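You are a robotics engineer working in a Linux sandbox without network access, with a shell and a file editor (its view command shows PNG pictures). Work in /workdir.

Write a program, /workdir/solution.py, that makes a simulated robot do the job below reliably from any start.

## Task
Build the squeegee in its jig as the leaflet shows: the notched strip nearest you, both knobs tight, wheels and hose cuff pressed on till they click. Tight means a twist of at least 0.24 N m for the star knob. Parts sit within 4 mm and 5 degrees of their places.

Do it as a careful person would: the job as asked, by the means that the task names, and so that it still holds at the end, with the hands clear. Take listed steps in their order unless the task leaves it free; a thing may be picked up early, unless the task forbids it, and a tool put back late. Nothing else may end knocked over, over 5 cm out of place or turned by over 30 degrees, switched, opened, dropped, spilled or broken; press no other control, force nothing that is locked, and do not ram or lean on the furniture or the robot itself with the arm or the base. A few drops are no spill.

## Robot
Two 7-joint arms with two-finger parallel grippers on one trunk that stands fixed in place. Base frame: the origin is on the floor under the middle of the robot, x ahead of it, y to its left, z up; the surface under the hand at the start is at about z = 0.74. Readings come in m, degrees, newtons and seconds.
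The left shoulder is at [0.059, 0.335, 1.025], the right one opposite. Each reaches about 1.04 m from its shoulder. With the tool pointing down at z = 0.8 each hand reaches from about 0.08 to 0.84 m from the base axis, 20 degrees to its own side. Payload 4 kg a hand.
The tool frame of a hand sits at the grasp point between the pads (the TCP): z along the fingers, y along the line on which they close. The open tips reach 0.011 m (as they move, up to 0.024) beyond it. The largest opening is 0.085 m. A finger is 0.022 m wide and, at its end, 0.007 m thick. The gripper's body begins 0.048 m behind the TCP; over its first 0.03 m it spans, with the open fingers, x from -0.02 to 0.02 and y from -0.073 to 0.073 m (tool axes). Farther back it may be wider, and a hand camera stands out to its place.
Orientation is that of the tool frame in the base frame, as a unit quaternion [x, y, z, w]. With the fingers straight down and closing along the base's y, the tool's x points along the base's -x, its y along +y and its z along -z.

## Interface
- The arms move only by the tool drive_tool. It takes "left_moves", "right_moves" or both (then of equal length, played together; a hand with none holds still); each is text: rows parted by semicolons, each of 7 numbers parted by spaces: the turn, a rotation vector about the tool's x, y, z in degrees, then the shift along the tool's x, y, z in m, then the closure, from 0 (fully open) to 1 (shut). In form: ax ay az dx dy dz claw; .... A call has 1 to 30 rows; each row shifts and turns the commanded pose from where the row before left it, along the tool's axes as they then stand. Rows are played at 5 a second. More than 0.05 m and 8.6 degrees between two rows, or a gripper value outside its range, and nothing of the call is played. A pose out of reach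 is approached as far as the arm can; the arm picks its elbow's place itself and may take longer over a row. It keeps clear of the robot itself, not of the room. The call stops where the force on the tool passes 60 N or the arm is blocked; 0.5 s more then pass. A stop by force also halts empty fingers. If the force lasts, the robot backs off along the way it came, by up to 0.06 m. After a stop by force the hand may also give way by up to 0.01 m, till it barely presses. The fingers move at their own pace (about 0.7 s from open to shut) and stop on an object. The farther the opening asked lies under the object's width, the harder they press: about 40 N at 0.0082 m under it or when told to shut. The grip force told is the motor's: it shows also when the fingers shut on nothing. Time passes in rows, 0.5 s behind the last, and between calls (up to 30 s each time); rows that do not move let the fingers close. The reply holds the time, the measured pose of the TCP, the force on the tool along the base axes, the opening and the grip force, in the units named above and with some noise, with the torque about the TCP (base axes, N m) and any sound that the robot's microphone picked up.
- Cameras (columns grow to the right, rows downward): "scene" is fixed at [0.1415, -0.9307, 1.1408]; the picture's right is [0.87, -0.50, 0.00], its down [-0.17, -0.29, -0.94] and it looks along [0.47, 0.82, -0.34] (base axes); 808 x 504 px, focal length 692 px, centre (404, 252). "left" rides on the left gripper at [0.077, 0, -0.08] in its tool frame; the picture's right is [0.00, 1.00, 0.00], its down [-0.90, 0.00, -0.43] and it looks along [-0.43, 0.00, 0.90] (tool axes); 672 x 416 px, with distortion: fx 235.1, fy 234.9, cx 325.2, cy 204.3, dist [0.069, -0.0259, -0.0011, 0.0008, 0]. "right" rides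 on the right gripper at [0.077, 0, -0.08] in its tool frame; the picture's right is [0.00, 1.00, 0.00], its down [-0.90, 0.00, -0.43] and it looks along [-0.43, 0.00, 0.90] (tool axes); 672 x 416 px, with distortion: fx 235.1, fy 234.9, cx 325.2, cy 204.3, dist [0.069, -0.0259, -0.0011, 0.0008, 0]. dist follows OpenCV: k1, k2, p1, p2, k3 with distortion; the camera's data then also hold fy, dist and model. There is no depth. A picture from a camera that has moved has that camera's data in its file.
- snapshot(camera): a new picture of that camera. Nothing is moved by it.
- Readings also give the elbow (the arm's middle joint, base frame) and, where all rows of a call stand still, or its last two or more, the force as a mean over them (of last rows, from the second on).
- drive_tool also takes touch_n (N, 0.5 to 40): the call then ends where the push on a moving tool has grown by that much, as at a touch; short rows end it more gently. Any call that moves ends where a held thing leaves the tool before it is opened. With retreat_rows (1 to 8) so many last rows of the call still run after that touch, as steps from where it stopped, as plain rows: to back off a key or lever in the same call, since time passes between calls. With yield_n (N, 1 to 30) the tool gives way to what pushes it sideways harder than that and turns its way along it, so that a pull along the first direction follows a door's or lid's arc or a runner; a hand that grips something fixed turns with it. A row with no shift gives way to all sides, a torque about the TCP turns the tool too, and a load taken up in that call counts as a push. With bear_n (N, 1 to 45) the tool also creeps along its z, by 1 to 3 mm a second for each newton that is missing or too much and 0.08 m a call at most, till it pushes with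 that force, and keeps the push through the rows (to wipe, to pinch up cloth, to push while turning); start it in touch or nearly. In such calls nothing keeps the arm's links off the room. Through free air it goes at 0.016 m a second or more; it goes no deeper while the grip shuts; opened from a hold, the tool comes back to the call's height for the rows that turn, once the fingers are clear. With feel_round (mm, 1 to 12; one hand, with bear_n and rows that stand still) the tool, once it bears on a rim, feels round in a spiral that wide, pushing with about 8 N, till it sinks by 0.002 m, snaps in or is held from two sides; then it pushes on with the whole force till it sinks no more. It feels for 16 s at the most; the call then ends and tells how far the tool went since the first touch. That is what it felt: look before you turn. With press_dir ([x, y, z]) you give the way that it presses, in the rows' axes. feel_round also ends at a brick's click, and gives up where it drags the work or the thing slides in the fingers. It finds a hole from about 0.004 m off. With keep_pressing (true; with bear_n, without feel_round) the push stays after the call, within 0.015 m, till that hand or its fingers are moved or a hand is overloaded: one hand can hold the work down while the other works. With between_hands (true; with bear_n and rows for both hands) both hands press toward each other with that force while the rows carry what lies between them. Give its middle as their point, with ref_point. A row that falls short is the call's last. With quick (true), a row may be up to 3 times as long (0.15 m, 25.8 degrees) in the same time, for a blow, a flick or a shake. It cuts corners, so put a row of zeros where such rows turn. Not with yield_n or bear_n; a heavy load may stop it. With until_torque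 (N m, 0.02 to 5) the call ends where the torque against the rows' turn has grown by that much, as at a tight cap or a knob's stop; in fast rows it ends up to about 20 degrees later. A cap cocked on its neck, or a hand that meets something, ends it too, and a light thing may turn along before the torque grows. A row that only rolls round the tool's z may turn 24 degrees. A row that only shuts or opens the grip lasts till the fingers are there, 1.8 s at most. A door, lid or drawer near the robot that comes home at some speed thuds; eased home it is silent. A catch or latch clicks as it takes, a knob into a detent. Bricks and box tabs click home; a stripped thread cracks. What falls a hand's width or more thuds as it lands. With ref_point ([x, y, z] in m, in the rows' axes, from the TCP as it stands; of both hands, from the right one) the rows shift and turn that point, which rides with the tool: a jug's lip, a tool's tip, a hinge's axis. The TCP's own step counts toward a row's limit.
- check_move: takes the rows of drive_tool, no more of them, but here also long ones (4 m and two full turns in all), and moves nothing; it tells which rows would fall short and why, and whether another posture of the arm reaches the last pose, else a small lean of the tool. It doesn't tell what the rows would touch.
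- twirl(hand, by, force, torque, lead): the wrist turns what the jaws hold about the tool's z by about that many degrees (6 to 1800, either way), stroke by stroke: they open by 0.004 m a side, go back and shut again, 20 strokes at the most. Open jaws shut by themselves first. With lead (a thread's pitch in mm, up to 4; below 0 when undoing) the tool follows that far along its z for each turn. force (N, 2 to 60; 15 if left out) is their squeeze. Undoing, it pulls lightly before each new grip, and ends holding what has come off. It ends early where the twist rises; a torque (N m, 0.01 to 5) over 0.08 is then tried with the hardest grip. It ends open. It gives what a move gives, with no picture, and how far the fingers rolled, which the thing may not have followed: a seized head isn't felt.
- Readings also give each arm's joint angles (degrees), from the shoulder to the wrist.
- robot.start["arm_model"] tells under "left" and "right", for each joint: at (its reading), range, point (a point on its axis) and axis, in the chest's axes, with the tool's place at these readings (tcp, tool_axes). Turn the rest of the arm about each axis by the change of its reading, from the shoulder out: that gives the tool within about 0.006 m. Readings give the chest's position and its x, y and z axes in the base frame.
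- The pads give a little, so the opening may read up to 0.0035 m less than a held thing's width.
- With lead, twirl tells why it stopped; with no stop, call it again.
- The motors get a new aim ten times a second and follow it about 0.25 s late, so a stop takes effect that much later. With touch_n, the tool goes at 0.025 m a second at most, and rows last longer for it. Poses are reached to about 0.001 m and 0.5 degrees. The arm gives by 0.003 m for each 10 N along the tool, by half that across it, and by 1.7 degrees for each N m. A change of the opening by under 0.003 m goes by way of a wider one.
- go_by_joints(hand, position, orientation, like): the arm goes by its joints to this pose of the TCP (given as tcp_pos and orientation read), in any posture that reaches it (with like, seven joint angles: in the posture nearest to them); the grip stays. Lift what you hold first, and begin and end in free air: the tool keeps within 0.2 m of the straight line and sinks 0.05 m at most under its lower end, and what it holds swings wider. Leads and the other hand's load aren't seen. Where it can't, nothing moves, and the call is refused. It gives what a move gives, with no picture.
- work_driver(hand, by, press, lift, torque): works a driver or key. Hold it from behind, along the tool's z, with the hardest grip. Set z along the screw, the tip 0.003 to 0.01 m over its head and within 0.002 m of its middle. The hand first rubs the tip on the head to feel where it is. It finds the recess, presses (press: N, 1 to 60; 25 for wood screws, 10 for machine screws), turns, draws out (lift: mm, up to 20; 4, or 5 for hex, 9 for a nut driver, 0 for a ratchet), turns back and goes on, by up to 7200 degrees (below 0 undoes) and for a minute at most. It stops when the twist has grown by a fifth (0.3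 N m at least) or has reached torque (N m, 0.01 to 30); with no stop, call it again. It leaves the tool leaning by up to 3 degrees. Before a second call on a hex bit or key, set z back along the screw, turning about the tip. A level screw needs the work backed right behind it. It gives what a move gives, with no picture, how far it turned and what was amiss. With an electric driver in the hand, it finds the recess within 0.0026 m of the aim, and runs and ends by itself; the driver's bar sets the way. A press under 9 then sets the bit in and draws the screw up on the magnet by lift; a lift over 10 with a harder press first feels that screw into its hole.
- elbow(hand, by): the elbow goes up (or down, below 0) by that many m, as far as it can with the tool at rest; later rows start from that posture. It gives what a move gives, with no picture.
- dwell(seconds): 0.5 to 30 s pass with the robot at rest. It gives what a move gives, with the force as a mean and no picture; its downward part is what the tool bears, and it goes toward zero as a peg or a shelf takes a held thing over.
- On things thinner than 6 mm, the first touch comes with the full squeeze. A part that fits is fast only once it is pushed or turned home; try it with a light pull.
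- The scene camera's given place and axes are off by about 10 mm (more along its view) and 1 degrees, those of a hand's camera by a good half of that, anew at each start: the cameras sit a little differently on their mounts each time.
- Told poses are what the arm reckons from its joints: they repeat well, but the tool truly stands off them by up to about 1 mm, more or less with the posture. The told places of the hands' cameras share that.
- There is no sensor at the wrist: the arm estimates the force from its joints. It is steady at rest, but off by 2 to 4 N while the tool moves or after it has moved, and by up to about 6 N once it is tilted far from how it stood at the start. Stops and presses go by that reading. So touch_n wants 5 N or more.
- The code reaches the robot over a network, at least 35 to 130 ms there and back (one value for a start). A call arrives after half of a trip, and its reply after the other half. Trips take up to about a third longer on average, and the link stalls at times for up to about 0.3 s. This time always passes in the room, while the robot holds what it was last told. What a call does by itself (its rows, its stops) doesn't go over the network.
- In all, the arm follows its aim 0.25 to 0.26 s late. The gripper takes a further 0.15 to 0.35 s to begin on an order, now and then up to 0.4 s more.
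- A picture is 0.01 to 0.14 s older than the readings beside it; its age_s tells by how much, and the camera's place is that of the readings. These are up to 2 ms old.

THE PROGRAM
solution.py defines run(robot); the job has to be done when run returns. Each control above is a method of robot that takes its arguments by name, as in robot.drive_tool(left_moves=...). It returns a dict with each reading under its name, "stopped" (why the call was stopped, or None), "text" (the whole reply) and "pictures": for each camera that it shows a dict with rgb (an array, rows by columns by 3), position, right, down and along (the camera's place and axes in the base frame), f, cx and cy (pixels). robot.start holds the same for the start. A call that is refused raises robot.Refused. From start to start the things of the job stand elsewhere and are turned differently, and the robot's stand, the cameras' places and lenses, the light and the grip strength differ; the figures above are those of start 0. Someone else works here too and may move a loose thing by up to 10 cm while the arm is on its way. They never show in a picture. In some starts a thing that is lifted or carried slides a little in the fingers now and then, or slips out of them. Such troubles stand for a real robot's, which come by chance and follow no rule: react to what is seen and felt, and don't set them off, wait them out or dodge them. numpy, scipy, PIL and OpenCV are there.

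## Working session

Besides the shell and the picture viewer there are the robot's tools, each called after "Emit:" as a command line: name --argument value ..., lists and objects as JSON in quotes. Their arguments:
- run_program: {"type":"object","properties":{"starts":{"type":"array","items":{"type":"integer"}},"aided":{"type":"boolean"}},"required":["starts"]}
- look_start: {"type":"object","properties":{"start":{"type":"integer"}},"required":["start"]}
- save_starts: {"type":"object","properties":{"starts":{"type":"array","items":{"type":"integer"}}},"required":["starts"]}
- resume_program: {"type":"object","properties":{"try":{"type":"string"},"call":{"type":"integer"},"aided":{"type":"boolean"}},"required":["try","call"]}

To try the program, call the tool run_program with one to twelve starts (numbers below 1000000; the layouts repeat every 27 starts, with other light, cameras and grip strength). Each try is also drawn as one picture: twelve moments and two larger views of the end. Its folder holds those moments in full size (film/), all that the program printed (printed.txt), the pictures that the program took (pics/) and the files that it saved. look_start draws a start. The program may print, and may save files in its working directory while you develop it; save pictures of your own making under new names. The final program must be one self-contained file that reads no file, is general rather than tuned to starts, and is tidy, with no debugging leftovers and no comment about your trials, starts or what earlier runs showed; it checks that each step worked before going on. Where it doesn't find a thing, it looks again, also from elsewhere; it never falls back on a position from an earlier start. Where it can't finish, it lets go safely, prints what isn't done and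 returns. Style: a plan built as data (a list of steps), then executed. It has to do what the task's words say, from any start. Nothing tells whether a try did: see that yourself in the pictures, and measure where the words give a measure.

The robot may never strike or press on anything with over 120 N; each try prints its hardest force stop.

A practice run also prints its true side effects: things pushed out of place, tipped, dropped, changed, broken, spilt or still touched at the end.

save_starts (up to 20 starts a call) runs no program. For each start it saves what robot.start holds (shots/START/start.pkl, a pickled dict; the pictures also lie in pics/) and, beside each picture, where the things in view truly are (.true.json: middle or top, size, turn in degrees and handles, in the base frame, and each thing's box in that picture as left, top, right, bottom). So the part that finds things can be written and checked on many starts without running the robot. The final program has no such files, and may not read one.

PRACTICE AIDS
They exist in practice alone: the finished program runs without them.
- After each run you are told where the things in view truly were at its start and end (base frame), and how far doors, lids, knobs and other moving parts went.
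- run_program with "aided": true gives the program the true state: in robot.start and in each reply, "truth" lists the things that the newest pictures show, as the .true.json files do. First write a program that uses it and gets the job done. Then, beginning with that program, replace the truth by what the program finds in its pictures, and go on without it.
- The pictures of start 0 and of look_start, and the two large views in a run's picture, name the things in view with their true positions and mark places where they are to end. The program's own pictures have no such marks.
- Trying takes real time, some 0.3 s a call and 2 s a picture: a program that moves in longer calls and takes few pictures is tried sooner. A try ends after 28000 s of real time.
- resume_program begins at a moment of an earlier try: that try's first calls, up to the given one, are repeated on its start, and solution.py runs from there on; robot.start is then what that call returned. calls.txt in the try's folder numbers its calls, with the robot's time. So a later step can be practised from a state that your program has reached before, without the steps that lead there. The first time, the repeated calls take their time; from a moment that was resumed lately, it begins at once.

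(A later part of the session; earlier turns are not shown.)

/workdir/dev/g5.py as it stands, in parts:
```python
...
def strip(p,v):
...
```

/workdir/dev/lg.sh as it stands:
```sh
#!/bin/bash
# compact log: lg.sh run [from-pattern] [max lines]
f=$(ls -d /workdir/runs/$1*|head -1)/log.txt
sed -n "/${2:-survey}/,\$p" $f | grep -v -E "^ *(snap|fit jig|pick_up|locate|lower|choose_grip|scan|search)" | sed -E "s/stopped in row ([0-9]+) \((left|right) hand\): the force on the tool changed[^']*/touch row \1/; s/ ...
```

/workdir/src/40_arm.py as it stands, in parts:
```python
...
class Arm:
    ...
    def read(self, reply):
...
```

Emit:
run_program --starts '[49,51,52,53,29,37,38,39]' --aided true

```text
start 49: the program ran to its end; ended at 1635 s after 655 calls; force stops 0; side effects: none; picture: runs/022_start49/film.png
truly, at the start (base frame, m): squeegee frame middle [0.438, -0.06, 0.758], turned -90.0 degrees; notched rubber strip middle [0.361, 0.005, 0.761], turned 89.0 degrees; plain rubber strip middle [0.582, 0.258, 0.767], turned -12.0 degrees; squeegee cover middle [0.603, -0.368, 0.755], turned -176.0 degrees; star knob middle [0.377, -0.52, 0.751], turned 119.0 degrees; star knob middle [0.502, -0.564, 0.751], turned -95.0 degrees; bumper wheel middle [0.531, -0.147, 0.747], turned -159.0 degrees; bumper wheel middle [0.614, -0.568, 0.747], turned 50.0 degrees; hose cuff middle [0.637, 0.465, 0.762], turned 15.0 degrees; strip rack middle [0.577, 0.235, 0.752], turned -12.0 degrees; leaflet middle [0.879, 0.002, 0.873], turned -99.0 degrees
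truly, at the end (base frame, m): squeegee frame middle [0.588, -0.06, 0.79], turned -90.0 degrees; notched rubber strip middle [0.581, -0.059, 0.771], turned -90.0 degrees; squeegee cover middle [0.594, -0.059, 0.799], turned -90.0 degrees; star knob middle [0.599, 0.033, 0.81], turned -19.0 degrees; star knob middle [0.597, -0.156, 0.81], turned -97.0 degrees; bumper wheel middle [0.577, 0.12, 0.792], turned 109.0 degrees; bumper wheel middle [0.577, -0.24, 0.792], turned 51.0 degrees; hose cuff middle [0.604, -0.059, 0.821], turned 17.0 degrees; strip rack middle [0.577, 0.235, 0.752], turned -12.0 degrees
(injected drop: notched strip)
Trying to put the notched strip into the near slot: the notched strip slipped out of the fingers.
(injected drop: first knob)
Trying to screw the first knob tight: the first knob slipped out of the fingers.
(injected drop: second knob)
Trying to screw the second knob tight: the second knob slipped out of the fingers.
Trying to screw the second knob tight: the second knob is not where it was.
The squeegee is built.
calls 655 pictures 177 t 1635.2 cpu 235

start 51: the program ran to its end; ended at 1800 s after 711 calls; force stops 0; side effects: none; picture: runs/022_start51/film.png
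truly, at the start (base frame, m): squeegee frame middle [0.472, -0.136, 0.758], turned 97.0 degrees; notched rubber strip middle [0.716, 0.185, 0.767], turned 7.0 degrees; plain rubber strip middle [0.709, 0.239, 0.767], turned 7.0 degrees; squeegee cover middle [0.576, -0.398, 0.755], turned 179.0 degrees; star knob middle [0.463, -0.568, 0.751], turned 177.0 degrees; star knob middle [0.566, -0.551, 0.751], turned 135.0 degrees; bumper wheel middle [0.442, -0.481, 0.747], turned -160.0 degrees; bumper wheel middle [0.713, -0.555, 0.747], turned -153.0 degrees; hose cuff middle [0.599, 0.439, 0.762], turned -79.0 degrees; strip rack middle [0.712, 0.215, 0.752], turned 7.0 degrees
truly, at the end (base frame, m): squeegee frame middle [0.638, -0.11, 0.79], turned -90.0 degrees; notched rubber strip middle [0.631, -0.11, 0.771], turned -90.0 degrees; squeegee cover middle [0.644, -0.11, 0.799], turned -90.0 degrees; star knob middle [0.646, -0.203, 0.81], turned 139.0 degrees; star knob middle [0.645, -0.017, 0.81], turned -160.0 degrees; bumper wheel middle [0.628, -0.29, 0.792], turned 127.0 degrees; bumper wheel middle [0.627, 0.07, 0.792], turned -97.0 degrees; hose cuff middle [0.654, -0.11, 0.821], turned -127.0 degrees
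Trying to put the plain strip into the far slot: the plain strip slipped out of the fingers.
(injected drop: plain strip)
Trying to put the plain strip into the far slot: the plain strip slipped out of the fingers.
Trying to screw the first knob tight: the first knob slipped out of the fingers.
Trying to screw the first knob tight: the fingers did not get round the first knob.
(injected drop: first wheel)
Trying to press the first wheel on: the first wheel slipped out of the fingers.
(injected drop: cuff)
Trying to press the hose cuff on: the cuff slipped out of the fingers.
The squeegee is built.
calls 711 pictures 206 t 1800.4 cpu 276

start 52: the program ran to its end; ended at 1853 s after 767 calls; force stops 0; side effects: none; picture: runs/022_start52/film.png
truly, at the start (base frame, m): squeegee frame middle [0.538, -0.052, 0.758], turned -91.0 degrees; notched rubber strip middle [0.619, 0.049, 0.761], turned -90.0 degrees; plain rubber strip middle [0.642, 0.315, 0.767], turned 3.0 degrees; squeegee cover middle [0.645, -0.329, 0.755], turned 172.0 degrees; star knob middle [0.862, -0.36, 0.751], turned -107.0 degrees; star knob middle [0.689, -0.441, 0.751], turned -18.0 degrees; bumper wheel middle [0.497, -0.486, 0.747], turned 71.0 degrees; bumper wheel middle [0.8, -0.128, 0.747], turned -104.0 degrees; hose cuff middle [0.743, 0.099, 0.762], turned 176.0 degrees; strip rack middle [0.643, 0.291, 0.752], turned 3.0 degrees
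truly, at the end (base frame, m): squeegee frame middle [0.688, -0.06, 0.79], turned -90.0 degrees; notched rubber strip middle [0.681, -0.06, 0.771], turned -90.0 degrees; plain rubber strip middle [0.711, -0.06, 0.771], turned -90.0 degrees; squeegee cover middle [0.696, -0.06, 0.799], turned -90.0 degrees; star knob middle [0.698, -0.152, 0.81], turned 49.0 degrees; star knob middle [0.698, 0.036, 0.81], turned 84.0 degrees; bumper wheel middle [0.678, 0.12, 0.792], turned 1.0 degrees; bumper wheel middle [0.677, -0.24, 0.792], turned -103.0 degrees; hose cuff middle [0.706, -0.06, 0.821], turned 176.0 degrees; strip rack middle [0.643, 0.29, 0.752], turned 3.0 degrees
(injected drop: notched strip)
Trying to put the notched strip into the near slot: the notched strip slipped out of the fingers.
(injected drop: cover)
Trying to lay the cover on: the cover slipped out of the fingers.
Trying to screw the first knob tight: the first knob does not get tight.
(injected drop: second wheel)
Trying to press the second wheel on: the second wheel slipped out of the fingers.
Trying to press the hose cuff on: the cuff is not where it was.
The squeegee is built.
calls 767 pictures 205 t 1852.8 cpu 232

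start 53: the program ran to its end; ended at 879 s after 451 calls; force stops 0; side effects: none; picture: runs/022_start53/film.png
truly, at the start (base frame, m): squeegee frame middle [0.52, 0.093, 0.758], turned -98.0 degrees; notched rubber strip middle [0.553, 0.47, 0.761], turned 12.0 degrees; plain rubber strip middle [0.62, 0.616, 0.761], turned 165.0 degrees; squeegee cover middle [0.585, -0.198, 0.755], turned -179.0 degrees; star knob middle [0.724, -0.41, 0.751], turned -116.0 degrees; star knob middle [0.895, -0.152, 0.751], turned 158.0 degrees; bumper wheel middle [0.476, -0.313, 0.747], turned 97.0 degrees; bumper wheel middle [0.844, -0.269, 0.747], turned 3.0 degrees; hose cuff middle [0.715, 0.272, 0.762], turned -120.0 degrees; strip rack middle [0.595, 0.399, 0.752], turned 0.0 degrees
truly, at the end (base frame, m): squeegee frame middle [0.637, 0.089, 0.79], turned -90.0 degrees; notched rubber strip middle [0.63, 0.09, 0.771], turned -90.0 degrees; plain rubber strip middle [0.659, 0.089, 0.771], turned -90.0 degrees; squeegee cover middle [0.554, -0.037, 0.792], turned 167.0 degrees; star knob middle [0.724, -0.41, 0.751], turned -116.0 degrees; star knob middle [0.895, -0.152, 0.751], turned 158.0 degrees; bumper wheel middle [0.476, -0.313, 0.747], turned 97.0 degrees; bumper wheel middle [0.844, -0.269, 0.747], turned 3.0 degrees; hose cuff middle [0.715, 0.272, 0.762], turned -120.0 degrees; strip rack middle [0.595, 0.399, 0.752], turned 0.0 degrees
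Trying to lay the frame into the jig: the frame slipped out of the fingers.
(injected drop: frame)
Trying to lay the frame into the jig: the frame slipped out of the fingers.
Trying to lay the cover on: the cover slipped out of the fingers.
Trying to lay the cover on: the cover slipped out of the fingers.
(injected drop: cover)
Trying to lay the cover on: the cover slipped out of the fingers.
Trying to lay the cover on: a cannot be empty unless no samples are taken.
Trying to lay the cover on: a cannot be empty unless no samples are taken.
Not done: lay the cover on; screw the first knob tight; screw the second knob tight; press the first wheel on; press the second wheel on; press the hose cuff on.
calls 451 pictures 154 t 878.8 cpu 184

start 29: the program ran to its end; ended at 1430 s after 548 calls; force stops 0; side effects: none; picture: runs/022_start29/film.png
truly, at the start (base frame, m): squeegee frame middle [0.373, -0.084, 0.758], turned 89.0 degrees; notched rubber strip middle [0.649, 0.062, 0.753], turned -110.0 degrees; plain rubber strip middle [0.456, 0.294, 0.767], turned 1.0 degrees; squeegee cover middle [0.547, -0.378, 0.755], turned -167.0 degrees; star knob middle [0.611, -0.192, 0.751], turned 177.0 degrees; star knob middle [0.618, -0.536, 0.751], turned 65.0 degrees; bumper wheel middle [0.808, -0.358, 0.747], turned 42.0 degrees; bumper wheel middle [0.447, -0.507, 0.747], turned -114.0 degrees; hose cuff middle [0.598, 0.377, 0.762], turned -106.0 degrees; strip rack middle [0.456, 0.271, 0.752], turned 1.0 degrees; leaflet middle [0.83, -0.012, 0.873], turned -98.0 degrees
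truly, at the end (base frame, m): squeegee frame middle [0.538, -0.061, 0.79], turned -90.0 degrees; notched rubber strip middle [0.53, -0.062, 0.771], turned -90.0 degrees; squeegee cover middle [0.544, -0.061, 0.799], turned -90.0 degrees; star knob middle [0.545, -0.154, 0.81], turned 143.0 degrees; star knob middle [0.548, 0.035, 0.81], turned 68.0 degrees; bumper wheel middle [0.528, 0.119, 0.792], turned 24.0 degrees; bumper wheel middle [0.526, -0.241, 0.792], turned -80.0 degrees; hose cuff middle [0.554, -0.061, 0.821], turned -144.0 degrees; strip rack middle [0.456, 0.27, 0.752], turned 1.0 degrees
(injected drop: frame)
Trying to lay the frame into the jig: the frame slipped out of the fingers.
(injected drop: notched strip)
Trying to put the notched strip into the near slot: the notched strip slipped out of the fingers.
The squeegee is built.
calls 548 pictures 148 t 1429.8 cpu 176

start 37: the program ran to its end; ended at 1417 s after 548 calls; force stops 0; side effects: none; picture: runs/022_start37/film.png
truly, at the start (base frame, m): squeegee frame middle [0.375, -0.133, 0.758], turned -91.0 degrees; notched rubber strip middle [0.564, -0.037, 0.767], turned -101.0 degrees; plain rubber strip middle [0.561, 0.389, 0.761], turned 159.0 degrees; squeegee cover middle [0.474, -0.44, 0.755], turned -180.0 degrees; star knob middle [0.469, -0.558, 0.751], turned 16.0 degrees; star knob middle [0.72, -0.371, 0.751], turned 45.0 degrees; bumper wheel middle [0.571, -0.56, 0.747], turned 142.0 degrees; bumper wheel middle [0.401, -0.556, 0.747], turned 57.0 degrees; hose cuff middle [0.476, 0.003, 0.762], turned -160.0 degrees; strip rack middle [0.495, 0.199, 0.752], turned 0.0 degrees; leaflet middle [0.806, 0.008, 0.873], turned -75.0 degrees
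truly, at the end (base frame, m): squeegee frame middle [0.538, -0.11, 0.79], turned -90.0 degrees; notched rubber strip middle [0.531, -0.11, 0.771], turned -90.0 degrees; squeegee cover middle [0.544, -0.109, 0.799], turned -90.0 degrees; star knob middle [0.547, -0.017, 0.81], turned -79.0 degrees; star knob middle [0.549, -0.203, 0.81], turned 13.0 degrees; bumper wheel middle [0.528, -0.29, 0.792], turned 178.0 degrees; bumper wheel middle [0.527, 0.07, 0.792], turned -88.0 degrees; hose cuff middle [0.554, -0.109, 0.821], turned -157.0 degrees; strip rack middle [0.495, 0.199, 0.752], turned 0.0 degrees
(injected drop: notched strip)
Trying to put the notched strip into the near slot: the notched strip slipped out of the fingers.
(injected drop: plain strip)
Trying to put the plain strip into the far slot: the plain strip slipped out of the fingers.
(injected drop: second knob)
Trying to screw the second knob tight: the second knob slipped out of the fingers.
The squeegee is built.
calls 548 pictures 154 t 1416.9 cpu 165

start 38: the program ran to its end; ended at 1922 s after 800 calls; force stops 0; side effects: none; picture: runs/022_start38/film.png
truly, at the start (base frame, m): squeegee frame middle [0.552, 0.111, 0.758], turned 100.0 degrees; notched rubber strip middle [0.838, 0.431, 0.757], turned 154.0 degrees; plain rubber strip middle [0.721, 0.151, 0.766], turned -96.0 degrees; squeegee cover middle [0.708, -0.177, 0.755], turned 6.0 degrees; star knob middle [0.715, -0.274, 0.751], turned -54.0 degrees; star knob middle [0.514, -0.275, 0.751], turned 95.0 degrees; bumper wheel middle [0.641, -0.315, 0.747], turned -53.0 degrees; bumper wheel middle [0.78, -0.046, 0.747], turned -106.0 degrees; hose cuff middle [0.756, 0.567, 0.762], turned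 83.0 degrees
truly, at the end (base frame, m): squeegee frame middle [0.688, 0.089, 0.79], turned -90.0 degrees; notched rubber strip middle [0.681, 0.091, 0.771], turned -90.0 degrees; squeegee cover middle [0.694, 0.089, 0.799], turned -90.0 degrees; star knob middle [0.698, 0.182, 0.81], turned -78.0 degrees; star knob middle [0.696, -0.004, 0.81], turned 141.0 degrees; bumper wheel middle [0.677, 0.269, 0.792], turned -165.0 degrees; bumper wheel middle [0.677, -0.091, 0.792], turned -32.0 degrees; hose cuff middle [0.704, 0.089, 0.821], turned 86.0 degrees; strip rack middle [0.748, 0.41, 0.752], turned 1.0 degrees
Trying to lay the cover on: the cover slipped out of the fingers.
(injected drop: first knob)
Trying to screw the first knob tight: the first knob slipped out of the fingers.
(injected drop: second knob)
Trying to screw the second knob tight: the second knob slipped out of the fingers.
Trying to screw the second knob tight: the second knob is not where it was.
(injected drop: second wheel)
Trying to press the second wheel on: the second wheel slipped out of the fingers.
The squeegee is built.
calls 800 pictures 209 t 1922.3 cpu 248

start 39: the program ran to its end; ended at 1282 s after 465 calls; force stops 0; side effects: none; picture: runs/022_start39/film.png
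truly, at the start (base frame, m): squeegee frame middle [0.563, -0.04, 0.758], turned -91.0 degrees; notched rubber strip middle [0.712, 0.212, 0.767], turned 2.0 degrees; plain rubber strip middle [0.707, 0.399, 0.753], turned -107.0 degrees; squeegee cover middle [0.587, -0.363, 0.755], turned 173.0 degrees; star knob middle [0.478, -0.525, 0.751], turned -12.0 degrees; star knob middle [0.488, -0.45, 0.751], turned -92.0 degrees; bumper wheel middle [0.587, -0.486, 0.747], turned 72.0 degrees; bumper wheel middle [0.731, -0.527, 0.747], turned 137.0 degrees; hose cuff middle [0.477, 0.438, 0.762], turned 20.0 degrees; leaflet middle [0.801, -0.057, 0.873], turned -94.0 degrees
truly, at the end (base frame, m): squeegee frame middle [0.638, -0.061, 0.79], turned -90.0 degrees; notched rubber strip middle [0.632, -0.061, 0.771], turned -90.0 degrees; squeegee cover middle [0.645, -0.061, 0.799], turned -90.0 degrees; star knob middle [0.649, 0.032, 0.81], turned -39.0 degrees; star knob middle [0.647, -0.156, 0.81], turned -126.0 degrees; bumper wheel middle [0.628, 0.119, 0.792], turned 92.0 degrees; bumper wheel middle [0.627, -0.241, 0.792], turned 72.0 degrees; hose cuff middle [0.655, -0.061, 0.821], turned 4.0 degrees; strip rack middle [0.711, 0.242, 0.752], turned 2.0 degrees
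(injected drop: first knob)
Trying to screw the first knob tight: the first knob slipped out of the fingers.
(injected drop: first wheel)
Trying to press the first wheel on: the first wheel slipped out of the fingers.
The squeegee is built.
calls 465 pictures 132 t 1282.1 cpu 143
```

```bash
cd /workdir; dev/lg.sh 022_start53 "put_in frame" 400 | grep -v -E "fit .* (0\.[0-4][0-9]) moved" | grep -v -E "fit (first|second|cuff|plain|notched)" | head -120
```

```text
 put_in frame (t=106.0)
 take frame (t=106.0)
 fit frame 0.94 moved [-0.08 -0.48 0.14 -0.12 0.02 0.02] at [519.25 93.12 758.17] err [-0.75 0.12 0.17]
 -> left [536.24 90.67 762.6 81.8 -0.12 -0.02] cost 0.0 True open 0.064 []
 close_on left frame (t=116.5)
 fit frame 0.97 moved [-0.1 -0.18 -0.16 0.03 -0. -0.08] at [519.09 93.26 758.01] err [-0.91 0.26 0.01]
 bring_in left frame (t=122.8)
 [57 left t=125.5] [536.7 90.8 792.5] F [0.1, -0.5, -0.2] w 0.0 ['stopped in row 6 (left hand): the held thing left the tool; the commanded pose is no
 TROUBLE the frame slipped out of the fingers
 TROUBLE the frame slipped out of the fingers
 TROUBLE the frame slipped out of the fingers
 withdraw (t=125.5)
 take_stock (t=175.6)
 fit frame 0.96 moved [-0.06 -1.36 0. -0. -0. -0.34] at [519.19 92.74 758. ] err [-0.81 -0.26 0. ]
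 fit frame 0.97 moved [ 0.62 -0.61 -29.96 -0.2 -0.03 -0.06] at [519.19 92.76 758.09] err [-0.81 -0.24 0.09]
 fit cover 0.82 moved [-0.21 1.43 0. -0. 0. 0.35] at [ 585. -198.75 755.5 ] err [-0. -0.75 0.5 ]
 install frame (t=175.6)
 misfit [147.87 32. ] [ -0.64 -118.74 -32. 0. 0. -8.39]
 put_in frame (t=175.6)
 take frame (t=175.6)
 fit frame 0.92 moved [-0.29 -0.39 0.16 -0.2 0.03 0.04] at [518.9 93.05 758.22] err [-1.1 0.05 0.22]
 -> left [535.89 90.57 762.62 81.7 -0.2 -0.03] cost 0.0 True open 0.064 []
 close_on left frame (t=196.9)
 fit frame 0.97 moved [ 0.24 -0.35 -0.07 0.02 -0.06 -0.06] at [518.52 92.9 758.14] err [-1.48 -0.1 0.14]
 bring_in left frame (t=204.2)
 INJECTED DROP frame [578.46 91.32 832.56]
 TROUBLE the frame slipped out of the fingers
 TROUBLE the frame slipped out of the fingers
 TROUBLE the frame slipped out of the fingers
 withdraw (t=211.4)
 take_stock (t=260.4)
 fit frame 0.66 moved [-0.48 0.78 0. 0. 0. -0.25] at [581.24 91.98 758. ] err [ 3.24 -1.02 -20. ]
 fit frame 0.93 moved [-2.67 -0.38 -0.83 0.13 -0.46 0.43] at [577.86 92.25 778.43] err [-0.14 -0.75 0.43]
 fit cover 0.82 moved [-5.19 1.38 0. -0. 0. 0.33] at [ 584.97 -198.61 755.5 ] err [-0.03 -0.61 0.5 ]
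 install frame (t=260.4)
 misfit [74.42 32.48] [ -3.11 -59.47 -11.16 1.26 5.74 -4.2 ]
 put_in frame (t=260.4)
 take frame (t=260.4)
 fit frame 0.92 moved [-0.15 -0.65 -0.21 -1.22 0.08 0.03] at [577.61 92.37 778.6 ] err [-0.39 -0.63 0.6 ]
 -> left [594.7 90.7 782.98 -94.06 0.17 5.87] cost 0.0 True open 0.064 []
 close_on left frame (t=288.8)
 fit frame 0.96 moved [-0.45 0.02 0.06 0.08 0.07 -0.04] at [577.64 92.81 778.68] err [-0.36 -0.19 0.68]
 bring_in left frame (t=296.0)
 line_up left jig (t=305.8)
 fit frame 0.88 moved [ 1.99 0.34 0.2 -0.59 -0.37 0.17] at [637.44 87.23 817.23] err [-0.56 -0.77 0.23]
 -> in hand [ 1.99 0.34 0.2 -0.59 -0.37 0.17] move [ 0.24 2.36 -26.93 0.29 -1. -0.28]
 lay left (t=307.9)
 [156 left t=310.3] [655.5 91.1 798.3] F [0.6, -1.3, -3.7] w 0.0524 ['touch row 7']
 -> left 4.0
 -> False
 line_up left jig (t=311.8)
 fit frame 0.87 moved [-0.67 -0.45 -0.6 -0.21 -0.86 0.07] at [638.55 89.41 811.7 ] err [-0.45 -0.59 0.7 ]
 -> in hand [ 1.33 -0.12 -0.4 -0.8 -1.23 0.24] move [ -0.79 0.15 -21.72 0.67 0.09 -0.26]
 lay left (t=313.5)
 [161 left t=315.6] [654.8 91.3 801.1] F [0.3, -0.4, -4.4] w 0.0524 ['touch row 7']
 -> left 6.2
 -> False
 line_up left jig (t=317.1)
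 fit frame 0.87 moved [ 0.33 0.03 0.08 -0.03 -0.05 -0.01] at [637.95 90.13 811.9 ] err [-0.05 -0.87 -0.1 ]
 -> in hand [ 1.66 -0.08 -0.31 -0.83 -1.28 0.23] move [ -1.24 -0.34 -21.8 -0.02 -0.35 0.3 ]
 lay left (t=320.7)
 [168 left t=322.8] [653.4 90.5 798.1] F [-1.3, 0.3, 1.5] w 0.0524 []
 -> left 3.3
 -> False
 line_up left jig (t=324.4)
 fit frame 0.88 moved [ 0.2 0.2 -0.1 0.02 -0.84 -0.06] at [636.79 90.71 812.65] err [-0.21 -0.29 0.65]
 -> in hand [ 1.86 0.12 -0.41 -0.82 -2.12 0.17] move [ 1.97 -0.97 -22.68 0.82 0.15 0.37]
 lay left (t=328.0)
 [175 left t=330.2] [656.1 91. 800.9] F [-0.1, -0.9, -4.5] w 0.0524 ['touch row 7']
 -> left 6.0
 -> False
 line_up left jig (t=331.7)
 fit frame 0.86 moved [-0.1 -0.01 -0.11 0.07 0.25 -0.19] at [639.07 89.94 811.72] err [ 0.07 -0.06 -0.28]
 -> in hand [ 1.76 0.11 -0.53 -0.75 -1.87 -0.02] move [ -1.31 0.93 -21.77 0. 0.15 -0.09]
 lay left (t=335.3)
 [182 left t=337.3] [654.2 91.2 795. ] F [-0.2, -0.4, -2.1] w 0.0524 []
 -> left -0.0
 -> True
 fit frame 0.93 moved [-0.02 -0.18 0.11 -0.09 0.04 -0.04] at [637.28 90.16 790.16] err [ 0.28 -0.84 0.16]
 misfit [0.89 0.49] [-0.49 -0.55 0.08 -0.27 0.04 0.06]
 install notched strip (t=349.6)
 misfit [561.54 9.82] [-389.9 -88.69 -9.26 0.84 0.99 102.09]
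 put_in notched strip (t=349.6)
 take notched strip (t=349.6)
 -> left [ 549.88 479.24 800.13 -167.75 0.29 0.01] cost 0.0 True open 0.021 []
 close_on left notched strip (t=372.7)
 bring_in left notched strip (t=378.4)
 line_up left frame (t=391.9)
 fit frame 0.95 moved [-0.11 -0.1 -0. 0. -0. 0.03] at [637.1 90.27 790. ] err [ 0.1 -0.73 -0. ]
 -> in hand [ 0.64 0.79 -0.05 1.29 0.21 -0.08] move [ 0.91 0.73 -60.45 0.03 1.37 0.38]
 slot left (t=393.9)
 [212 left t=394.9] [638.9 89.7 858.1] F [-1.3, -1.0, -0.9] w 0.0092 []
 [213 left t=395.7] [639.8 89.4 858.1] F [-0.7, -0.8, -0.5] w 0.0092 []
 [214 left t=402.4] [640.8 86.9 830.9] F [-0.6, 0.7, 1.3] w 0.0092 []
 [215 left t=404.9] [639.8 90.8 816.8] F [-0.2, -1.5, -0.3] w 0.0092 []
 lay left (t=404.9)
 [216 left t=406.5] [640. 90.5 810.1] F [-1.0, -1.2, 3.3] w 0.0092 []
 -> left 1.0
 -> True
 -> True
 misfit [1.15 0.71] [ 0.8 0.26 0.28 -0.29 0.12 -0.1 ]
 install plain strip (t=421.6)
 misfit [748.29 10.27] [-517.17 -50.92 -10.21 -0.44 0.55 -105.56]
 put_in plain strip (t=421.6)
 take plain strip (t=421.6)
 -> left [616.9 606.67 800.02 164.56 0.23 0.03] cost 0.0 True open 0.021 []
 close_on left plain strip (t=436.0)
 bring_in left plain strip (t=442.8)
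 line_up left frame (t=458.2)
 fit frame 0.79 moved [ 0.79 0.2 -0. -0. 0. 0.09] at [637.31 89.46 790. ] err [-0.69 0.46 -0. ]
 -> in hand [-0.86 0.61 -3.72 0.51 0.29 0.31] move [ 0.22 -0.35 -56.97 0.11 0.59 -0.89]
 slot left (t=462.7)
 [248 left t=463.6] [670.5 88.5 861.8] F [-0.6, -0.2, -1.7] w 0.0092 []
 [249 left t=464.4] [668.9 86.5 862.2] F [-0.4, -0.5, -1.9] w 0.0092 []
 [250 left t=466.0] [669. 86.8 861.1] F [0.1, -0.1, -1.7] w 0.0092 []
 [251 left t=472.7] [672.2 84.1 843.6] F [0.3, 2.5, 9.0] w 0.0097 []
 [252 left t=475.1] [668.3 87.9 821.4] F [-1.3, -1.8, -0.6] w 0.0092 []
 lay left (t=475.1)
 [253 left t=476.8] [668.7 87.9 812.1] F [-0.4, -2.1, 0.4] w 0.0092 []
 -> left -0.6
```

```bash
cd /workdir; dev/lg.sh 022_start52 "put_in first knob" 400 | grep -v -E "fit .* (0\.[0-4][0-9]) moved" | grep -v -E "fit (second|cuff|plain|notched|first wheel)" | head -90
```

```text
 put_in first knob (t=660.8)
 take first knob (t=660.8)
 fit first knob 0.93 moved [ 0.32 0.85 -0.13 -0.02 0.02 -0.77] at [ 864.29 -357.5 751.37] err [2.29 2.5 0.37]
 fit first knob 0.93 moved [ 0.61 0.68 -0.09 0.01 0.03 -24.23] at [ 864.24 -357.5 751.4 ] err [2.24 2.5 0.4 ]
 fit first knob 0.93 moved [ 0.81 0.35 -0.1 0.01 0.06 22.63] at [ 862.67 -357.03 751.4 ] err [0.67 2.97 0.4 ]
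 -> right [ 858.72 -358.59 774.81 162.51 -0.06 24.02] cost 2.4 False open 0.043 []
 close_on right first knob (t=679.2)
 fit first knob 0.86 moved [-0.39 0.48 0.02 -0.01 -0.01 0.63] at [ 862.33 -357.56 751.53] err [0.33 2.44 0.53]
 set_down right (t=686.0)
 take first knob (t=701.7)
 fit first knob 0.92 moved [ 0.3 -0.54 -0.01 0.06 0.03 -0.49] at [ 700.93 -348.45 751.51] err [0.93 2.55 0.51]
 fit first knob 0.91 moved [ 0.05 -0.61 0.02 0.07 0.01 -23.86] at [ 700.91 -348.46 751.54] err [0.91 2.54 0.54]
 fit first knob 0.92 moved [-0.26 -0.55 0.05 0.07 -0.01 22.99] at [ 699.79 -349.69 751.56] err [-0.21 1.31 0.56]
 -> right [ 700.9 -348.41 772.42 -170.85 0.05 0.17] cost 0.0 True open 0.043 []
 close_on right first knob (t=714.2)
 fit first knob 0.85 moved [ 1.01 0.02 -0.24 0.02 0.02 0.27] at [ 698.78 -349.55 751.32] err [-1.22 1.45 0.32]
 misfit [194.74 58.86] [191.63 33.97 -58.86 -0.26 0.31 -89.42]
 bring_in right first knob (t=722.3)
 line_up right cover (t=733.3)
 fit first knob 0.84 moved [-0.6 -0.37 -0.11 0.24 0.37 -0.14] at [ 696.17 -154.45 840.73] err [-0.83 0.55 -0.27]
 fit first knob 0.83 moved [-0.2 0.17 0.02 0.04 0.09 0.04] at [ 696.32 -154.65 840.75] err [-0.68 0.35 -0.25]
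 fit cover 0.88 moved [-0.63 -0.03 0. -0. -0. -0.1 ] at [693.74 -59.9 799.5 ] err [0.74 0.1 0.5 ]
 -> in hand [-0.8 -0.2 -0.08 0.27 0.46 -0.1 ] move [ -1.48 0.97 -30.26 0. 0. -0. ]
 screw right (t=737.0)
 thread right (t=737.0)
 [389 right t=738.7] [ 695.7 -152.7 837.5] F [2.4, 0.2, -2.1] w 0.0317 ['touch row 5']
 -> left 0.1
 -> True
 [390 left t=743.6] [ 459.9 498.1 1002.5] F [2.9, 0.1, 0.1] w 0.0853 []
 [391 twirl right t=767.4] [ 695.4 -154.4 845.7] F [2.0, -0.2, 0.0] w 0.0 ['fingers rolled: 170.0', 'strokes: 2', 'stopped: the grip shut on nothing']
 [392 twirl right t=769.6] [ 695.4 -154.4 845.7] F [1.5, 0.1, -0.5] w 0.0 ['fingers rolled: 0.0', 'strokes: 0', 'stopped: the jaws are shut, and hold 
 [393 twirl right t=771.7] [ 695.4 -154.4 845.7] F [1.6, 0.4, -0.1] w 0.0 ['fingers rolled: 0.0', 'strokes: 0', 'stopped: the jaws are shut, and hold 
 [394 twirl right t=773.8] [ 695.4 -154.4 845.7] F [1.8, 0.0, -0.5] w 0.0 ['fingers rolled: 0.0', 'strokes: 0', 'stopped: the jaws are shut, and hold 
 [395 twirl right t=776.0] [ 695.4 -154.4 845.7] F [1.6, 0.4, -0.4] w 0.0 ['fingers rolled: 0.0', 'strokes: 0', 'stopped: the jaws are shut, and hold 
 [396 twirl right t=778.1] [ 695.4 -154.4 845.7] F [1.8, 0.3, -0.6] w 0.0 ['fingers rolled: 0.0', 'strokes: 0', 'stopped: the jaws are shut, and hold 
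 [397 right t=779.7] [ 695.3 -154.6 845.6] F [1.9, 0.3, -0.4] w 0.0416 []
 [398 right t=781.4] [ 695.9 -154.7 865.8] F [0.2, 0.0, -1.5] w 0.0416 []
 [399 right t=782.6] [ 695.2 -154.4 905.5] F [0.7, 0.9, -0.9] w 0.0416 []
 TROUBLE the first knob does not get tight
 TROUBLE the first knob does not get tight
 TROUBLE the first knob does not get tight
 TROUBLE the first knob does not get tight
 withdraw (t=782.6)
 take_stock (t=832.9)
 fit first knob 0.85 moved [ 2.59 -3.78 -0. -0. -0. -17.25] at [ 688.95 -441.71 751.5 ] err [-0.05 -0.71 0.5 ]
 fit first knob 0.85 moved [-1.14 -4.49 -0. -0. 0. 6.13] at [ 688.41 -440.19 751.5 ] err [-0.59 0.81 0.5 ]
 fit first knob 0.86 moved [ 0.9 -0.74 0.24 -2.53 -3.27 -0.81] at [ 689.14 -442.16 751.79] err [ 0.14 -1.16 0.79]
 fit first knob 0.85 moved [ 0.29 -0.83 0.69 -2.92 -2.02 -21.5 ] at [ 689.01 -441.97 752.23] err [ 0.01 -0.97 1.23]
 fit first knob 0.86 moved [-0.32 -1.96 0.64 -6.36 1.68 19.75] at [ 688.67 -441. 752. ] err [-0.33 0. 1. ]
 fit first knob 0.86 moved [ 1.29 -1. -0.85 -3.03 -1.57 -0.75] at [ 704. -165.68 821.58] err [ 2. -2.68 11.58]
 fit first knob 0.83 moved [ 0.8 -1.29 -0.58 -2.81 -0.75 -24.17] at [ 704.03 -165.73 821.31] err [ 2.03 -2.73 11.31]
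 fit first knob 0.84 moved [ 0.33 -1.11 -0.91 -1.49 0.59 22.54] at [ 703.31 -167.42 821.54] err [ 1.31 -4.42 11.54]
 fit first knob 0.95 moved [ 0.27 1.05 -2.63 2.85 -4.09 12.49] at [ 701.72 -166.95 810.99] err [-0.28 -3.95 0.99]
 fit first knob 0.94 moved [ 0.61 0.72 -2.62 1.43 -4.38 -11.01] at [ 701.7 -166.93 811.01] err [-0.3 -3.93 1.01]
 fit first knob 0.92 moved [ 2.05 -5.34 -1.41 -19.2 -6.48 -0.44] at [ 702. -167.18 810.98] err [-0. -4.18 0.98]
 fit first knob 0.89 moved [ 0.01 -4.74 -1.56 -17.1 -2.46 -23.6 ] at [ 702.29 -167.41 811.17] err [ 0.29 -4.41 1.17]
 fit first knob 0.91 moved [ -2.44 -4.63 -1.58 -13.95 12.44 22.74] at [ 703.84 -167.32 811.1 ] err [ 1.84 -4.32 1.1 ]
 fit first knob 0.94 moved [-3.24 -2.94 -2.83 -8.63 7.53 -3.12] at [ 701.12 -165.4 811.04] err [-0.88 -2.4 1.04]
 fit first knob 0.93 moved [ -3.79 -1.93 -2.87 -8.22 7.88 -26.1 ] at [ 700.93 -165.19 811.06] err [-1.07 -2.19 1.06]
 fit first knob 0.94 moved [-4.37 0.71 -2.81 3.03 11.2 20.11] at [ 701.59 -167.08 811.08] err [-0.41 -4.08 1.08]
 fit first knob 0.63 moved [-2.11 0.22 -2.25 -0.22 8.36 -4.97] at [ 706.19 -164.07 813.52] err [ 4.19 -1.07 3.52]
 fit first knob 0.65 moved [ 0.33 1.82 -3.13 5.63 -2.02 17.11] at [ 705.24 -162.44 812.92] err [3.24 0.56 2.92]
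 fit first knob 0.71 moved [ 2.74 1.25 0.69 4.7 -7.76 12.35] at [ 698.5 -166.58 818.53] err [-3.5 -3.58 8.53]
 fit first knob 0.69 moved [ 1.05 -0.82 0.31 -1.5 -2.31 -7.75] at [ 698.77 -167.06 819. ] err [-3.23 -4.06 9. ]
 fit first knob 0.50 moved [ 0.11 0.19 0.06 -1.25 -2.88 -1.78] at [ 699.7 -166.76 818.07] err [-2.3 -3.76 8.07]
 fit first knob 0.50 moved [-0.6 0.64 -0.27 -4.25 -1.84 5.25] at [ 699.88 -166.88 816.3 ] err [-2.12 -3.88 6.3 ]
 fit first knob 0.59 moved [-2. 0.08 0.73 2.43 6.19 -0.13] at [ 701.83 -163.12 816.12] err [-0.17 -0.12 6.12]
 fit first knob 0.58 moved [ -3.67 1.13 0.74 2.84 12.94 -17.38] at [ 702.23 -163.17 815.61] err [ 0.23 -0.17 5.61]
 fit first knob 0.57 moved [-0.69 -0.27 1.4 0.52 -1.93 19.94] at [ 702.03 -164.34 816.35] err [ 0.03 -1.34 6.35]
 fit first knob 0.64 moved [ 1.72 0.94 1.25 -0.03 0.25 12.37] at [ 703.42 -169.39 817.87] err [ 1.42 -6.39 7.87]
 fit first knob 0.61 moved [ 2.2 0.08 0.9 -1.43 -1.1 -9.34] at [ 703.14 -169.68 818.02] err [ 1.14 -6.68 8.02]
 fit first knob 0.56 moved [ 0.38 -0.12 0.62 0.51 -0.35 -8.16] at [ 702.85 -168.47 812.95] err [ 0.85 -5.47 2.95]
 fit first knob 0.60 moved [ 0.13 -0.03 0.47 -1.47 -1.73 11.02] at [ 702.89 -167.34 814.71] err [ 0.89 -4.34 4.71]
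 fit first knob 0.55 moved [ 0.48 -1.12 4.09 -11.85 14.81 -1.81] at [ 702.38 -162.17 816.14] err [0.38 0.83 6.14]
 install first knob (t=832.9)
 put_in first knob (t=832.9)
 take first knob (t=832.9)
 fit first knob 0.89 moved [ 0.05 -0.09 -0.25 -0.62 -0.05 0.18] at [ 701.72 -167.01 810.74] err [-0.28 -4.01 0.74]
 fit first knob 0.90 moved [ -0.1 -0.32 -0.08 -1.12 0.62 -22.29] at [ 701.62 -167.01 810.9 ] err [-0.38 -4.01 0.9 ]
 fit first knob 0.91 moved [ 0.15 -0.1 -0.17 -0.35 0.06 22.91] at [ 703.36 -167.23 810.83] err [ 1.36 -4.23 0.83]
 -> right [ 701.58 -167.01 831.68 139.2 -0.31 0.36] cost 0.0 True open 0.043 []
 close_on right first knob (t=876.2)
 fit first knob 0.86 moved [-0.6 -0.67 0.09 0.07 -0.03 1.01] at [ 702.48 -167.06 810.92] err [ 0.48 -4.06 0.92]
 misfit [14.51 0.05] [11.75 8.52 0.05 0.26 -0.71 41.54]
 bring_in right first knob (t=883.5)
 line_up right cover (t=891.5)
 fit first knob 0.83 moved [-2.55 -0.95 0.68 -0.19 -0.13 -0.26] at [ 695.46 -153.39 841.13] err [ 0.46 -3.39 0.13]
 fit first knob 0.81 moved [ 0.03 -0.17 -0.05 -0.04 0.12 -0.15] at [ 695.33 -153.52 841.08] err [ 0.33 -3.52 0.08]
 fit cover 0.71 moved [-0.35 0.87 0. -0. -0. 0.48] at [694.61 -59.63 799.5 ] err [ 0.61 -0.63 0.5 ]
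 -> in hand [-2.52 -1.12 0.62 -0.22 -0.01 -0.41] move [ 3.23 -1.36 -30.58 0. 0. -0. ]
```

```bash
cd /workdir; dev/lg.sh 022_start52 "put_in first knob" 400 | grep -v -E "fit .* (0\.[0-4][0-9]) moved" | grep -v -E "fit (second|cuff|plain|notched|first wheel)" | sed -n 90,125p; grep -h -A1 -E "twirl" runs/02[12]_*/log.txt | grep twirl | sed -E 's/ +/ /g' | cut -c1-220 | head -50
```

```text
 -> in hand [-2.52 -1.12 0.62 -0.22 -0.01 -0.41] move [ 3.23 -1.36 -30.58 0. 0. -0. ]
 screw right (t=893.7)
 thread right (t=893.7)
 [451 right t=895.4] [ 699. -155.9 839.4] F [-0.4, 0.1, 7.2] w 0.0317 []
 -> left 2.7
 [452 right t=902.6] [ 696.3 -156.4 836.8] F [2.8, 1.6, 0.7] w 0.0317 ['the right tool went since the first touch: [-0.0025, -0.0005, -0.0025]', 'stop
 [453 right t=903.4] [ 696.3 -156.4 836.8] F [2.0, 0.6, 2.2] w 0.0317 []
 -> left 0.1
 -> True
 [454 left t=908.2] [ 462.2 498.2 1001.9] F [2.2, 0.8, -0.6] w 0.0853 []
 [455 twirl right t=973.4] [ 695.3 -152.7 834.7] F [1.6, -0.3, 0.1] w 0.0473 ['fingers rolled: 840.0', 'strokes: 6']
 [456 twirl right t=1034.0] [ 695.7 -153.1 834.9] F [1.4, -0.5, 0.7] w 0.0473 ['fingers rolled: 710.0', 'strokes: 5']
 [457 twirl right t=1100.6] [ 697.1 -155.8 835.4] F [2.0, -0.3, 0.6] w 0.0476 ['fingers rolled: 630.0', 'strokes: 6', 'stopped: the twist at the wrist
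 -> True
 fit first knob 0.91 moved [ 0.35 -1. -0.01 0.01 -0.05 16.04] at [ 698.86 -155.17 810.49] err [ 0.86 -2.17 0.49]
 fit first knob 0.91 moved [-0.09 -1.05 -0.02 0.02 -0.03 -7.83] at [ 698.86 -155.16 810.48] err [ 0.86 -2.16 0.48]
 misfit [1.09 0.01] [ 1.06 -0.24 -0.01 -0.21 -0.04 75.4 ]
 install second knob (t=1112.9)
 put_in second knob (t=1112.9)
 take second knob (t=1112.9)
 -> right [ 685.84 -439.91 772.5 -144.4 0. -0.01] cost 0.0 True open 0.043 []
 close_on right second knob (t=1132.6)
 set_down right (t=1139.6)
 take second knob (t=1157.2)
 -> left [ 502.13 -150.33 772.81 78.35 0.02 -0.28] cost 0.0 True open 0.043 []
 close_on left second knob (t=1184.2)
 misfit [268.52 58.25] [ 148.95 -223.28 -58.25 0.44 -0.18 140.9 ]
 bring_in left second knob (t=1191.8)
 line_up left cover (t=1203.4)
 fit cover 0.80 moved [ 1.64 1.44 0. -0. 0. -0.42] at [696.05 -61.19 799.5 ] err [ 0.05 -0.19 0.5 ]
 -> in hand [-1.35 0.48 0.54 -0.09 0.81 0.16] move [ 1.26 -0.99 -28.3 0. 0. -0. ]
 screw left (t=1205.1)
 thread left (t=1205.1)
 [511 left t=1206.8] [697.3 34.5 837.8] F [-0.2, -0.4, 2.2] w 0.0317 []
 -> left 1.0
 -> True
 [346 twirl right t=751.9] [ 595.8 -103.1 835.4] F [-0.3, -0.8, 0.8] w 0.0473 ['fingers rolled: 880.0', 'strokes: 6']
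 [347 twirl right t=813.2] [ 596.3 -102. 833.8] F [0.3, -0.8, 0.9] w 0.0473 ['fingers rolled: 720.0', 'strokes: 5']
 [348 twirl right t=880.4] [ 597. -103.8 834.1] F [0.4, 0.5, -0.2] w 0.0476 ['fingers rolled: 578.0', 'strokes: 6', 'stopped: the twist at the wrist rose to the torque asked for']
 [384 twirl right t=1014.1] [598.5 85.2 836.8] F [0.7, -0.1, 1.3] w 0.0473 ['fingers rolled: 900.0', 'strokes: 6']
 [385 twirl right t=1076.2] [598.8 83.8 836.2] F [-0.2, -1.2, 0.7] w 0.0473 ['fingers rolled: 730.0', 'strokes: 5']
 [386 twirl right t=1141.5] [597.2 84.7 835.9] F [-0.6, -1.4, -0.3] w 0.0473 ['fingers rolled: 553.0', 'strokes: 6', 'stopped: the twist at the wrist rose to the torque asked for']
 [310 twirl right t=667.6] [ 547. -105.4 834. ] F [1.4, 1.0, 1.2] w 0.0474 ['fingers rolled: 830.0', 'strokes: 6']
 [311 twirl right t=728.1] [ 546.9 -105.9 833. ] F [1.9, 2.6, 0.9] w 0.0474 ['fingers rolled: 720.0', 'strokes: 5']
 [312 twirl right t=810.3] [ 546.3 -104.6 833.9] F [1.6, 0.3, 0.1] w 0.0467 ['fingers rolled: 629.0', 'strokes: 7', 'stopped: the twist at the wrist rose to the torque asked for']
 [343 twirl right t=950.2] [545.9 86.3 835. ] F [0.0, 2.9, -0.1] w 0.0474 ['fingers rolled: 900.0', 'strokes: 6']
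 [344 twirl right t=1011.2] [545. 85.2 833.6] F [1.7, 0.6, 1.1] w 0.0477 ['fingers rolled: 720.0', 'strokes: 5']
 [345 twirl right t=1076.5] [547. 83. 834.1] F [0.7, -0.8, 1.5] w 0.0477 ['fingers rolled: 553.0', 'strokes: 6', 'stopped: the twist at the wrist rose to the torque asked for']
 [262 twirl right t=564.8] [ 545.9 -155.7 836.4] F [0.1, -3.1, -0.1] w 0.0472 ['fingers rolled: 910.0', 'strokes: 6']
 [263 twirl right t=626.6] [ 546.3 -156.2 835.4] F [0.7, -3.2, 0.0] w 0.0472 ['fingers rolled: 720.0', 'strokes: 5']
 [264 twirl right t=684.2] [ 547.6 -155.3 835.7] F [1.1, -1.0, 0.5] w 0.0472 ['fingers rolled: 506.0', 'strokes: 5', 'stopped: the twist at the wrist rose to the torque asked for']
 [291 twirl right t=655.8] [ 496.2 -204.9 833.7] F [-0.6, -0.6, -0.8] w 0.0474 ['fingers rolled: 1000.0', 'strokes: 6']
 [292 twirl right t=717.5] [ 495.4 -205.7 832.5] F [1.9, -1.9, 0.2] w 0.0474 ['fingers rolled: 720.0', 'strokes: 5']
 [293 twirl right t=771.3] [ 496.4 -203.7 830.2] F [2.7, -1.7, -0.2] w 0.0477 ['fingers rolled: 450.0', 'strokes: 5', 'stopped: the twist at the wrist rose to the torque asked for']
 [406 twirl right t=1085.0] [497.5 -17.2 835. ] F [2.8, -2.3, -0.2] w 0.0474 ['fingers rolled: 940.0', 'strokes: 6']
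 [407 twirl right t=1145.6] [497.9 -17.6 833.8] F [1.3, -0.3, -0.3] w 0.0477 ['fingers rolled: 720.0', 'strokes: 5']
 [408 twirl right t=1209.9] [499.2 -16.1 832.5] F [0.0, -0.4, -1.3] w 0.0477 ['fingers rolled: 508.0', 'strokes: 6', 'stopped: the twist at the wrist rose to the torque asked for']
 [254 twirl right t=530.5] [ 647. -105. 834.7] F [1.2, -0.9, 0.5] w 0.0471 ['fingers rolled: 960.0', 'strokes: 6']
 [255 twirl right t=591.4] [ 648.2 -104.1 833.6] F [0.4, 0.7, 1.3] w 0.0476 ['fingers rolled: 720.0', 'strokes: 5']
 [256 twirl right t=646.2] [ 648. -103.2 833.4] F [0.2, -0.5, 0.8] w 0.0467 ['fingers rolled: 501.0', 'strokes: 5', 'stopped: the twist at the wrist rose to the torque asked for']
 [291 twirl right t=782.3] [646.5 83.8 835.7] F [0.1, 0.6, 0.2] w 0.0471 ['fingers rolled: 681.0', 'strokes: 7']
 [292 twirl right t=848.1] [648.2 83.4 836.5] F [0.7, -0.8, 1.1] w 0.0476 ['fingers rolled: 691.0', 'strokes: 7']
 [293 twirl right t=908.6] [645.4 83.8 836.4] F [0.3, -0.6, 2.4] w 0.0476 ['fingers rolled: 516.0', 'strokes: 5']
 [294 twirl right t=973.3] [647.9 85.8 837.2] F [0.5, -0.2, 0.6] w 0.0476 ['fingers rolled: 308.0', 'strokes: 7']
 [295 twirl right t=988.2] [646.9 85.6 837.1] F [1.6, -0.1, 2.0] w 0.0488 ['fingers rolled: 32.0', 'strokes: 2', 'stopped: the twist at the wrist rose to the torque asked for']
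 [380 twirl right t=811.8] [ 546.4 -154.8 835. ] F [-1.6, 2.3, -1.7] w 0.0463 ['fingers rolled: 910.0', 'strokes: 6']
 [381 twirl right t=872.0] [ 548. -154.6 835.4] F [-0.9, 1.1, -0.8] w 0.0476 ['fingers rolled: 720.0', 'strokes: 5']
 [382 twirl right t=937.5] [ 547.9 -152.6 834.9] F [-1.6, 0.8, -2.0] w 0.0476 ['fingers rolled: 553.0', 'strokes: 6', 'stopped: the twist at the wrist rose to the torque asked for']
 [420 twirl right t=1073.4] [547.9 32.5 836.6] F [-2.2, 0.3, 0.1] w 0.0476 ['fingers rolled: 800.0', 'strokes: 5']
 [421 twirl right t=1133.8] [548.9 31.9 835.9] F [-0.9, 1.0, -0.6] w 0.0476 ['fingers rolled: 720.0', 'strokes: 5']
 [422 twirl right t=1213.8] [547.3 31.3 835.2] F [-0.9, 2.9, -0.3] w 0.0468 ['fingers rolled: 656.0', 'strokes: 7', 'stopped: the twist at the wrist rose to the torque asked for']
 [355 twirl right t=725.6] [ 546.9 -201.4 834.3] F [-2.0, 0.0, 0.9] w 0.0471 ['fingers rolled: 830.0', 'strokes: 6']
 [356 twirl right t=786.8] [ 548.7 -200.5 834.3] F [-1.3, 1.0, 0.9] w 0.0465 ['fingers rolled: 720.0', 'strokes: 5']
 [357 twirl right t=864.6] [ 547. -202.1 833.9] F [-2.4, -0.5, 1.1] w 0.0476 ['fingers rolled: 636.0', 'strokes: 7', 'stopped: the twist at the wrist rose to the torque asked for']
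 [442 twirl right t=1100.3] [548.2 -16.7 836.3] F [-2.5, -0.6, 1.4] w 0.0476 ['fingers rolled: 820.0', 'strokes: 6']
 [443 twirl right t=1160.8] [548.7 -16.7 835.1] F [-1.9, 2.1, 1.7] w 0.0476 ['fingers rolled: 710.0', 'strokes: 5']
 [444 twirl right t=1239.1] [548.2 -17.5 834.7] F [-1.5, 1.3, 0.9] w 0.0476 ['fingers rolled: 663.0', 'strokes: 7', 'stopped: the twist at the wrist rose to the torque asked for']
 [397 twirl right t=867.2] [697.4 -6.1 835.8] F [0.4, -0.8, 1.7] w 0.0475 ['fingers rolled: 940.0', 'strokes: 6']
 [398 twirl right t=927.4] [697.5 -5. 834.4] F [1.9, -1.0, 1.2] w 0.0475 ['fingers rolled: 710.0', 'strokes: 5']
 [399 twirl right t=992.8] [698.2 -3.9 833.7] F [1.5, -0.6, -0.5] w 0.0475 ['fingers rolled: 523.0', 'strokes: 6', 'stopped: the twist at the wrist rose to the torque asked for']
 [588 twirl left t=1429.0] [698.1 182.2 834.3] F [0.5, -0.3, -1.4] w 0.0473 ['fingers rolled: 980.0', 'strokes: 6']
 [589 twirl left t=1489.6] [697.6 182. 833. ] F [0.8, 2.0, -0.9] w 0.0475 ['fingers rolled: 730.0', 'strokes: 5']
 [590 twirl left t=1554.5] [697.7 184.1 831.8] F [0.7, 1.3, -1.3] w 0.0468 ['fingers rolled: 475.0', 'strokes: 6', 'stopped: the twist at the wrist rose to the torque asked for']
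 [260 twirl right t=610.8] [ 648.1 -155.1 833.1] F [0.8, 0.6, -1.0] w 0.0473 ['fingers rolled: 990.0', 'strokes: 6']
 [261 twirl right t=671.4] [ 648. -155.1 832.5] F [0.5, 1.7, -1.4] w 0.0475 ['fingers rolled: 710.0', 'strokes: 5']
 [262 twirl right t=734.5] [ 647.2 -152.5 832.1] F [0.7, 0.3, -0.7] w 0.048 ['fingers rolled: 475.0', 'strokes: 6', 'stopped: the twist at the wrist rose to the torque asked for']
```

```bash
cd /workdir; for r in runs/019_* runs/02[012]_*; do python3 - $r <<'E'
import sys,re
L=open(sys.argv[1]+'/log.txt').read().split('\n'); out=[]; cur=None
for l in L:
    s=l.strip()
    if s.startswith('bring_in'): cur=[''.join(w[:2] for w in s.split('(')[0].split()[2:]),0]; out.append(cur)
    if s.startswith('line_up') and cur: cur[1]+=1
print(sys.argv[1][5:],' '.join('%s%d'%tuple(c) for c in out if c[1]>1))
E
done
```

```text
019_start0 cu6
019_start1 fr3
019_start11 
019_start13 sewh8 sewh4
019_start14 fr3 cu2
019_start23 
019_start25 fr3 co4 sewh4 cu2
019_start4 cu2
019_start5 
019_start6 fr3
019_start8 fr6
019_start9 fr2 cu8 cu3
020_start15 fr2
020_start17 fr2
020_start18 
020_start21 
020_start3 
020_start7 plst2
021_start15 
021_start17 nost2
021_start18 
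021_start21 fr2 plst2
021_start3 
021_start7 fr3
022_start29 fr5 co2
022_start37 co2
022_start38 
022_start39 
022_start49 fr2
022_start51 
022_start52 fr2
022_start53 fr5
```

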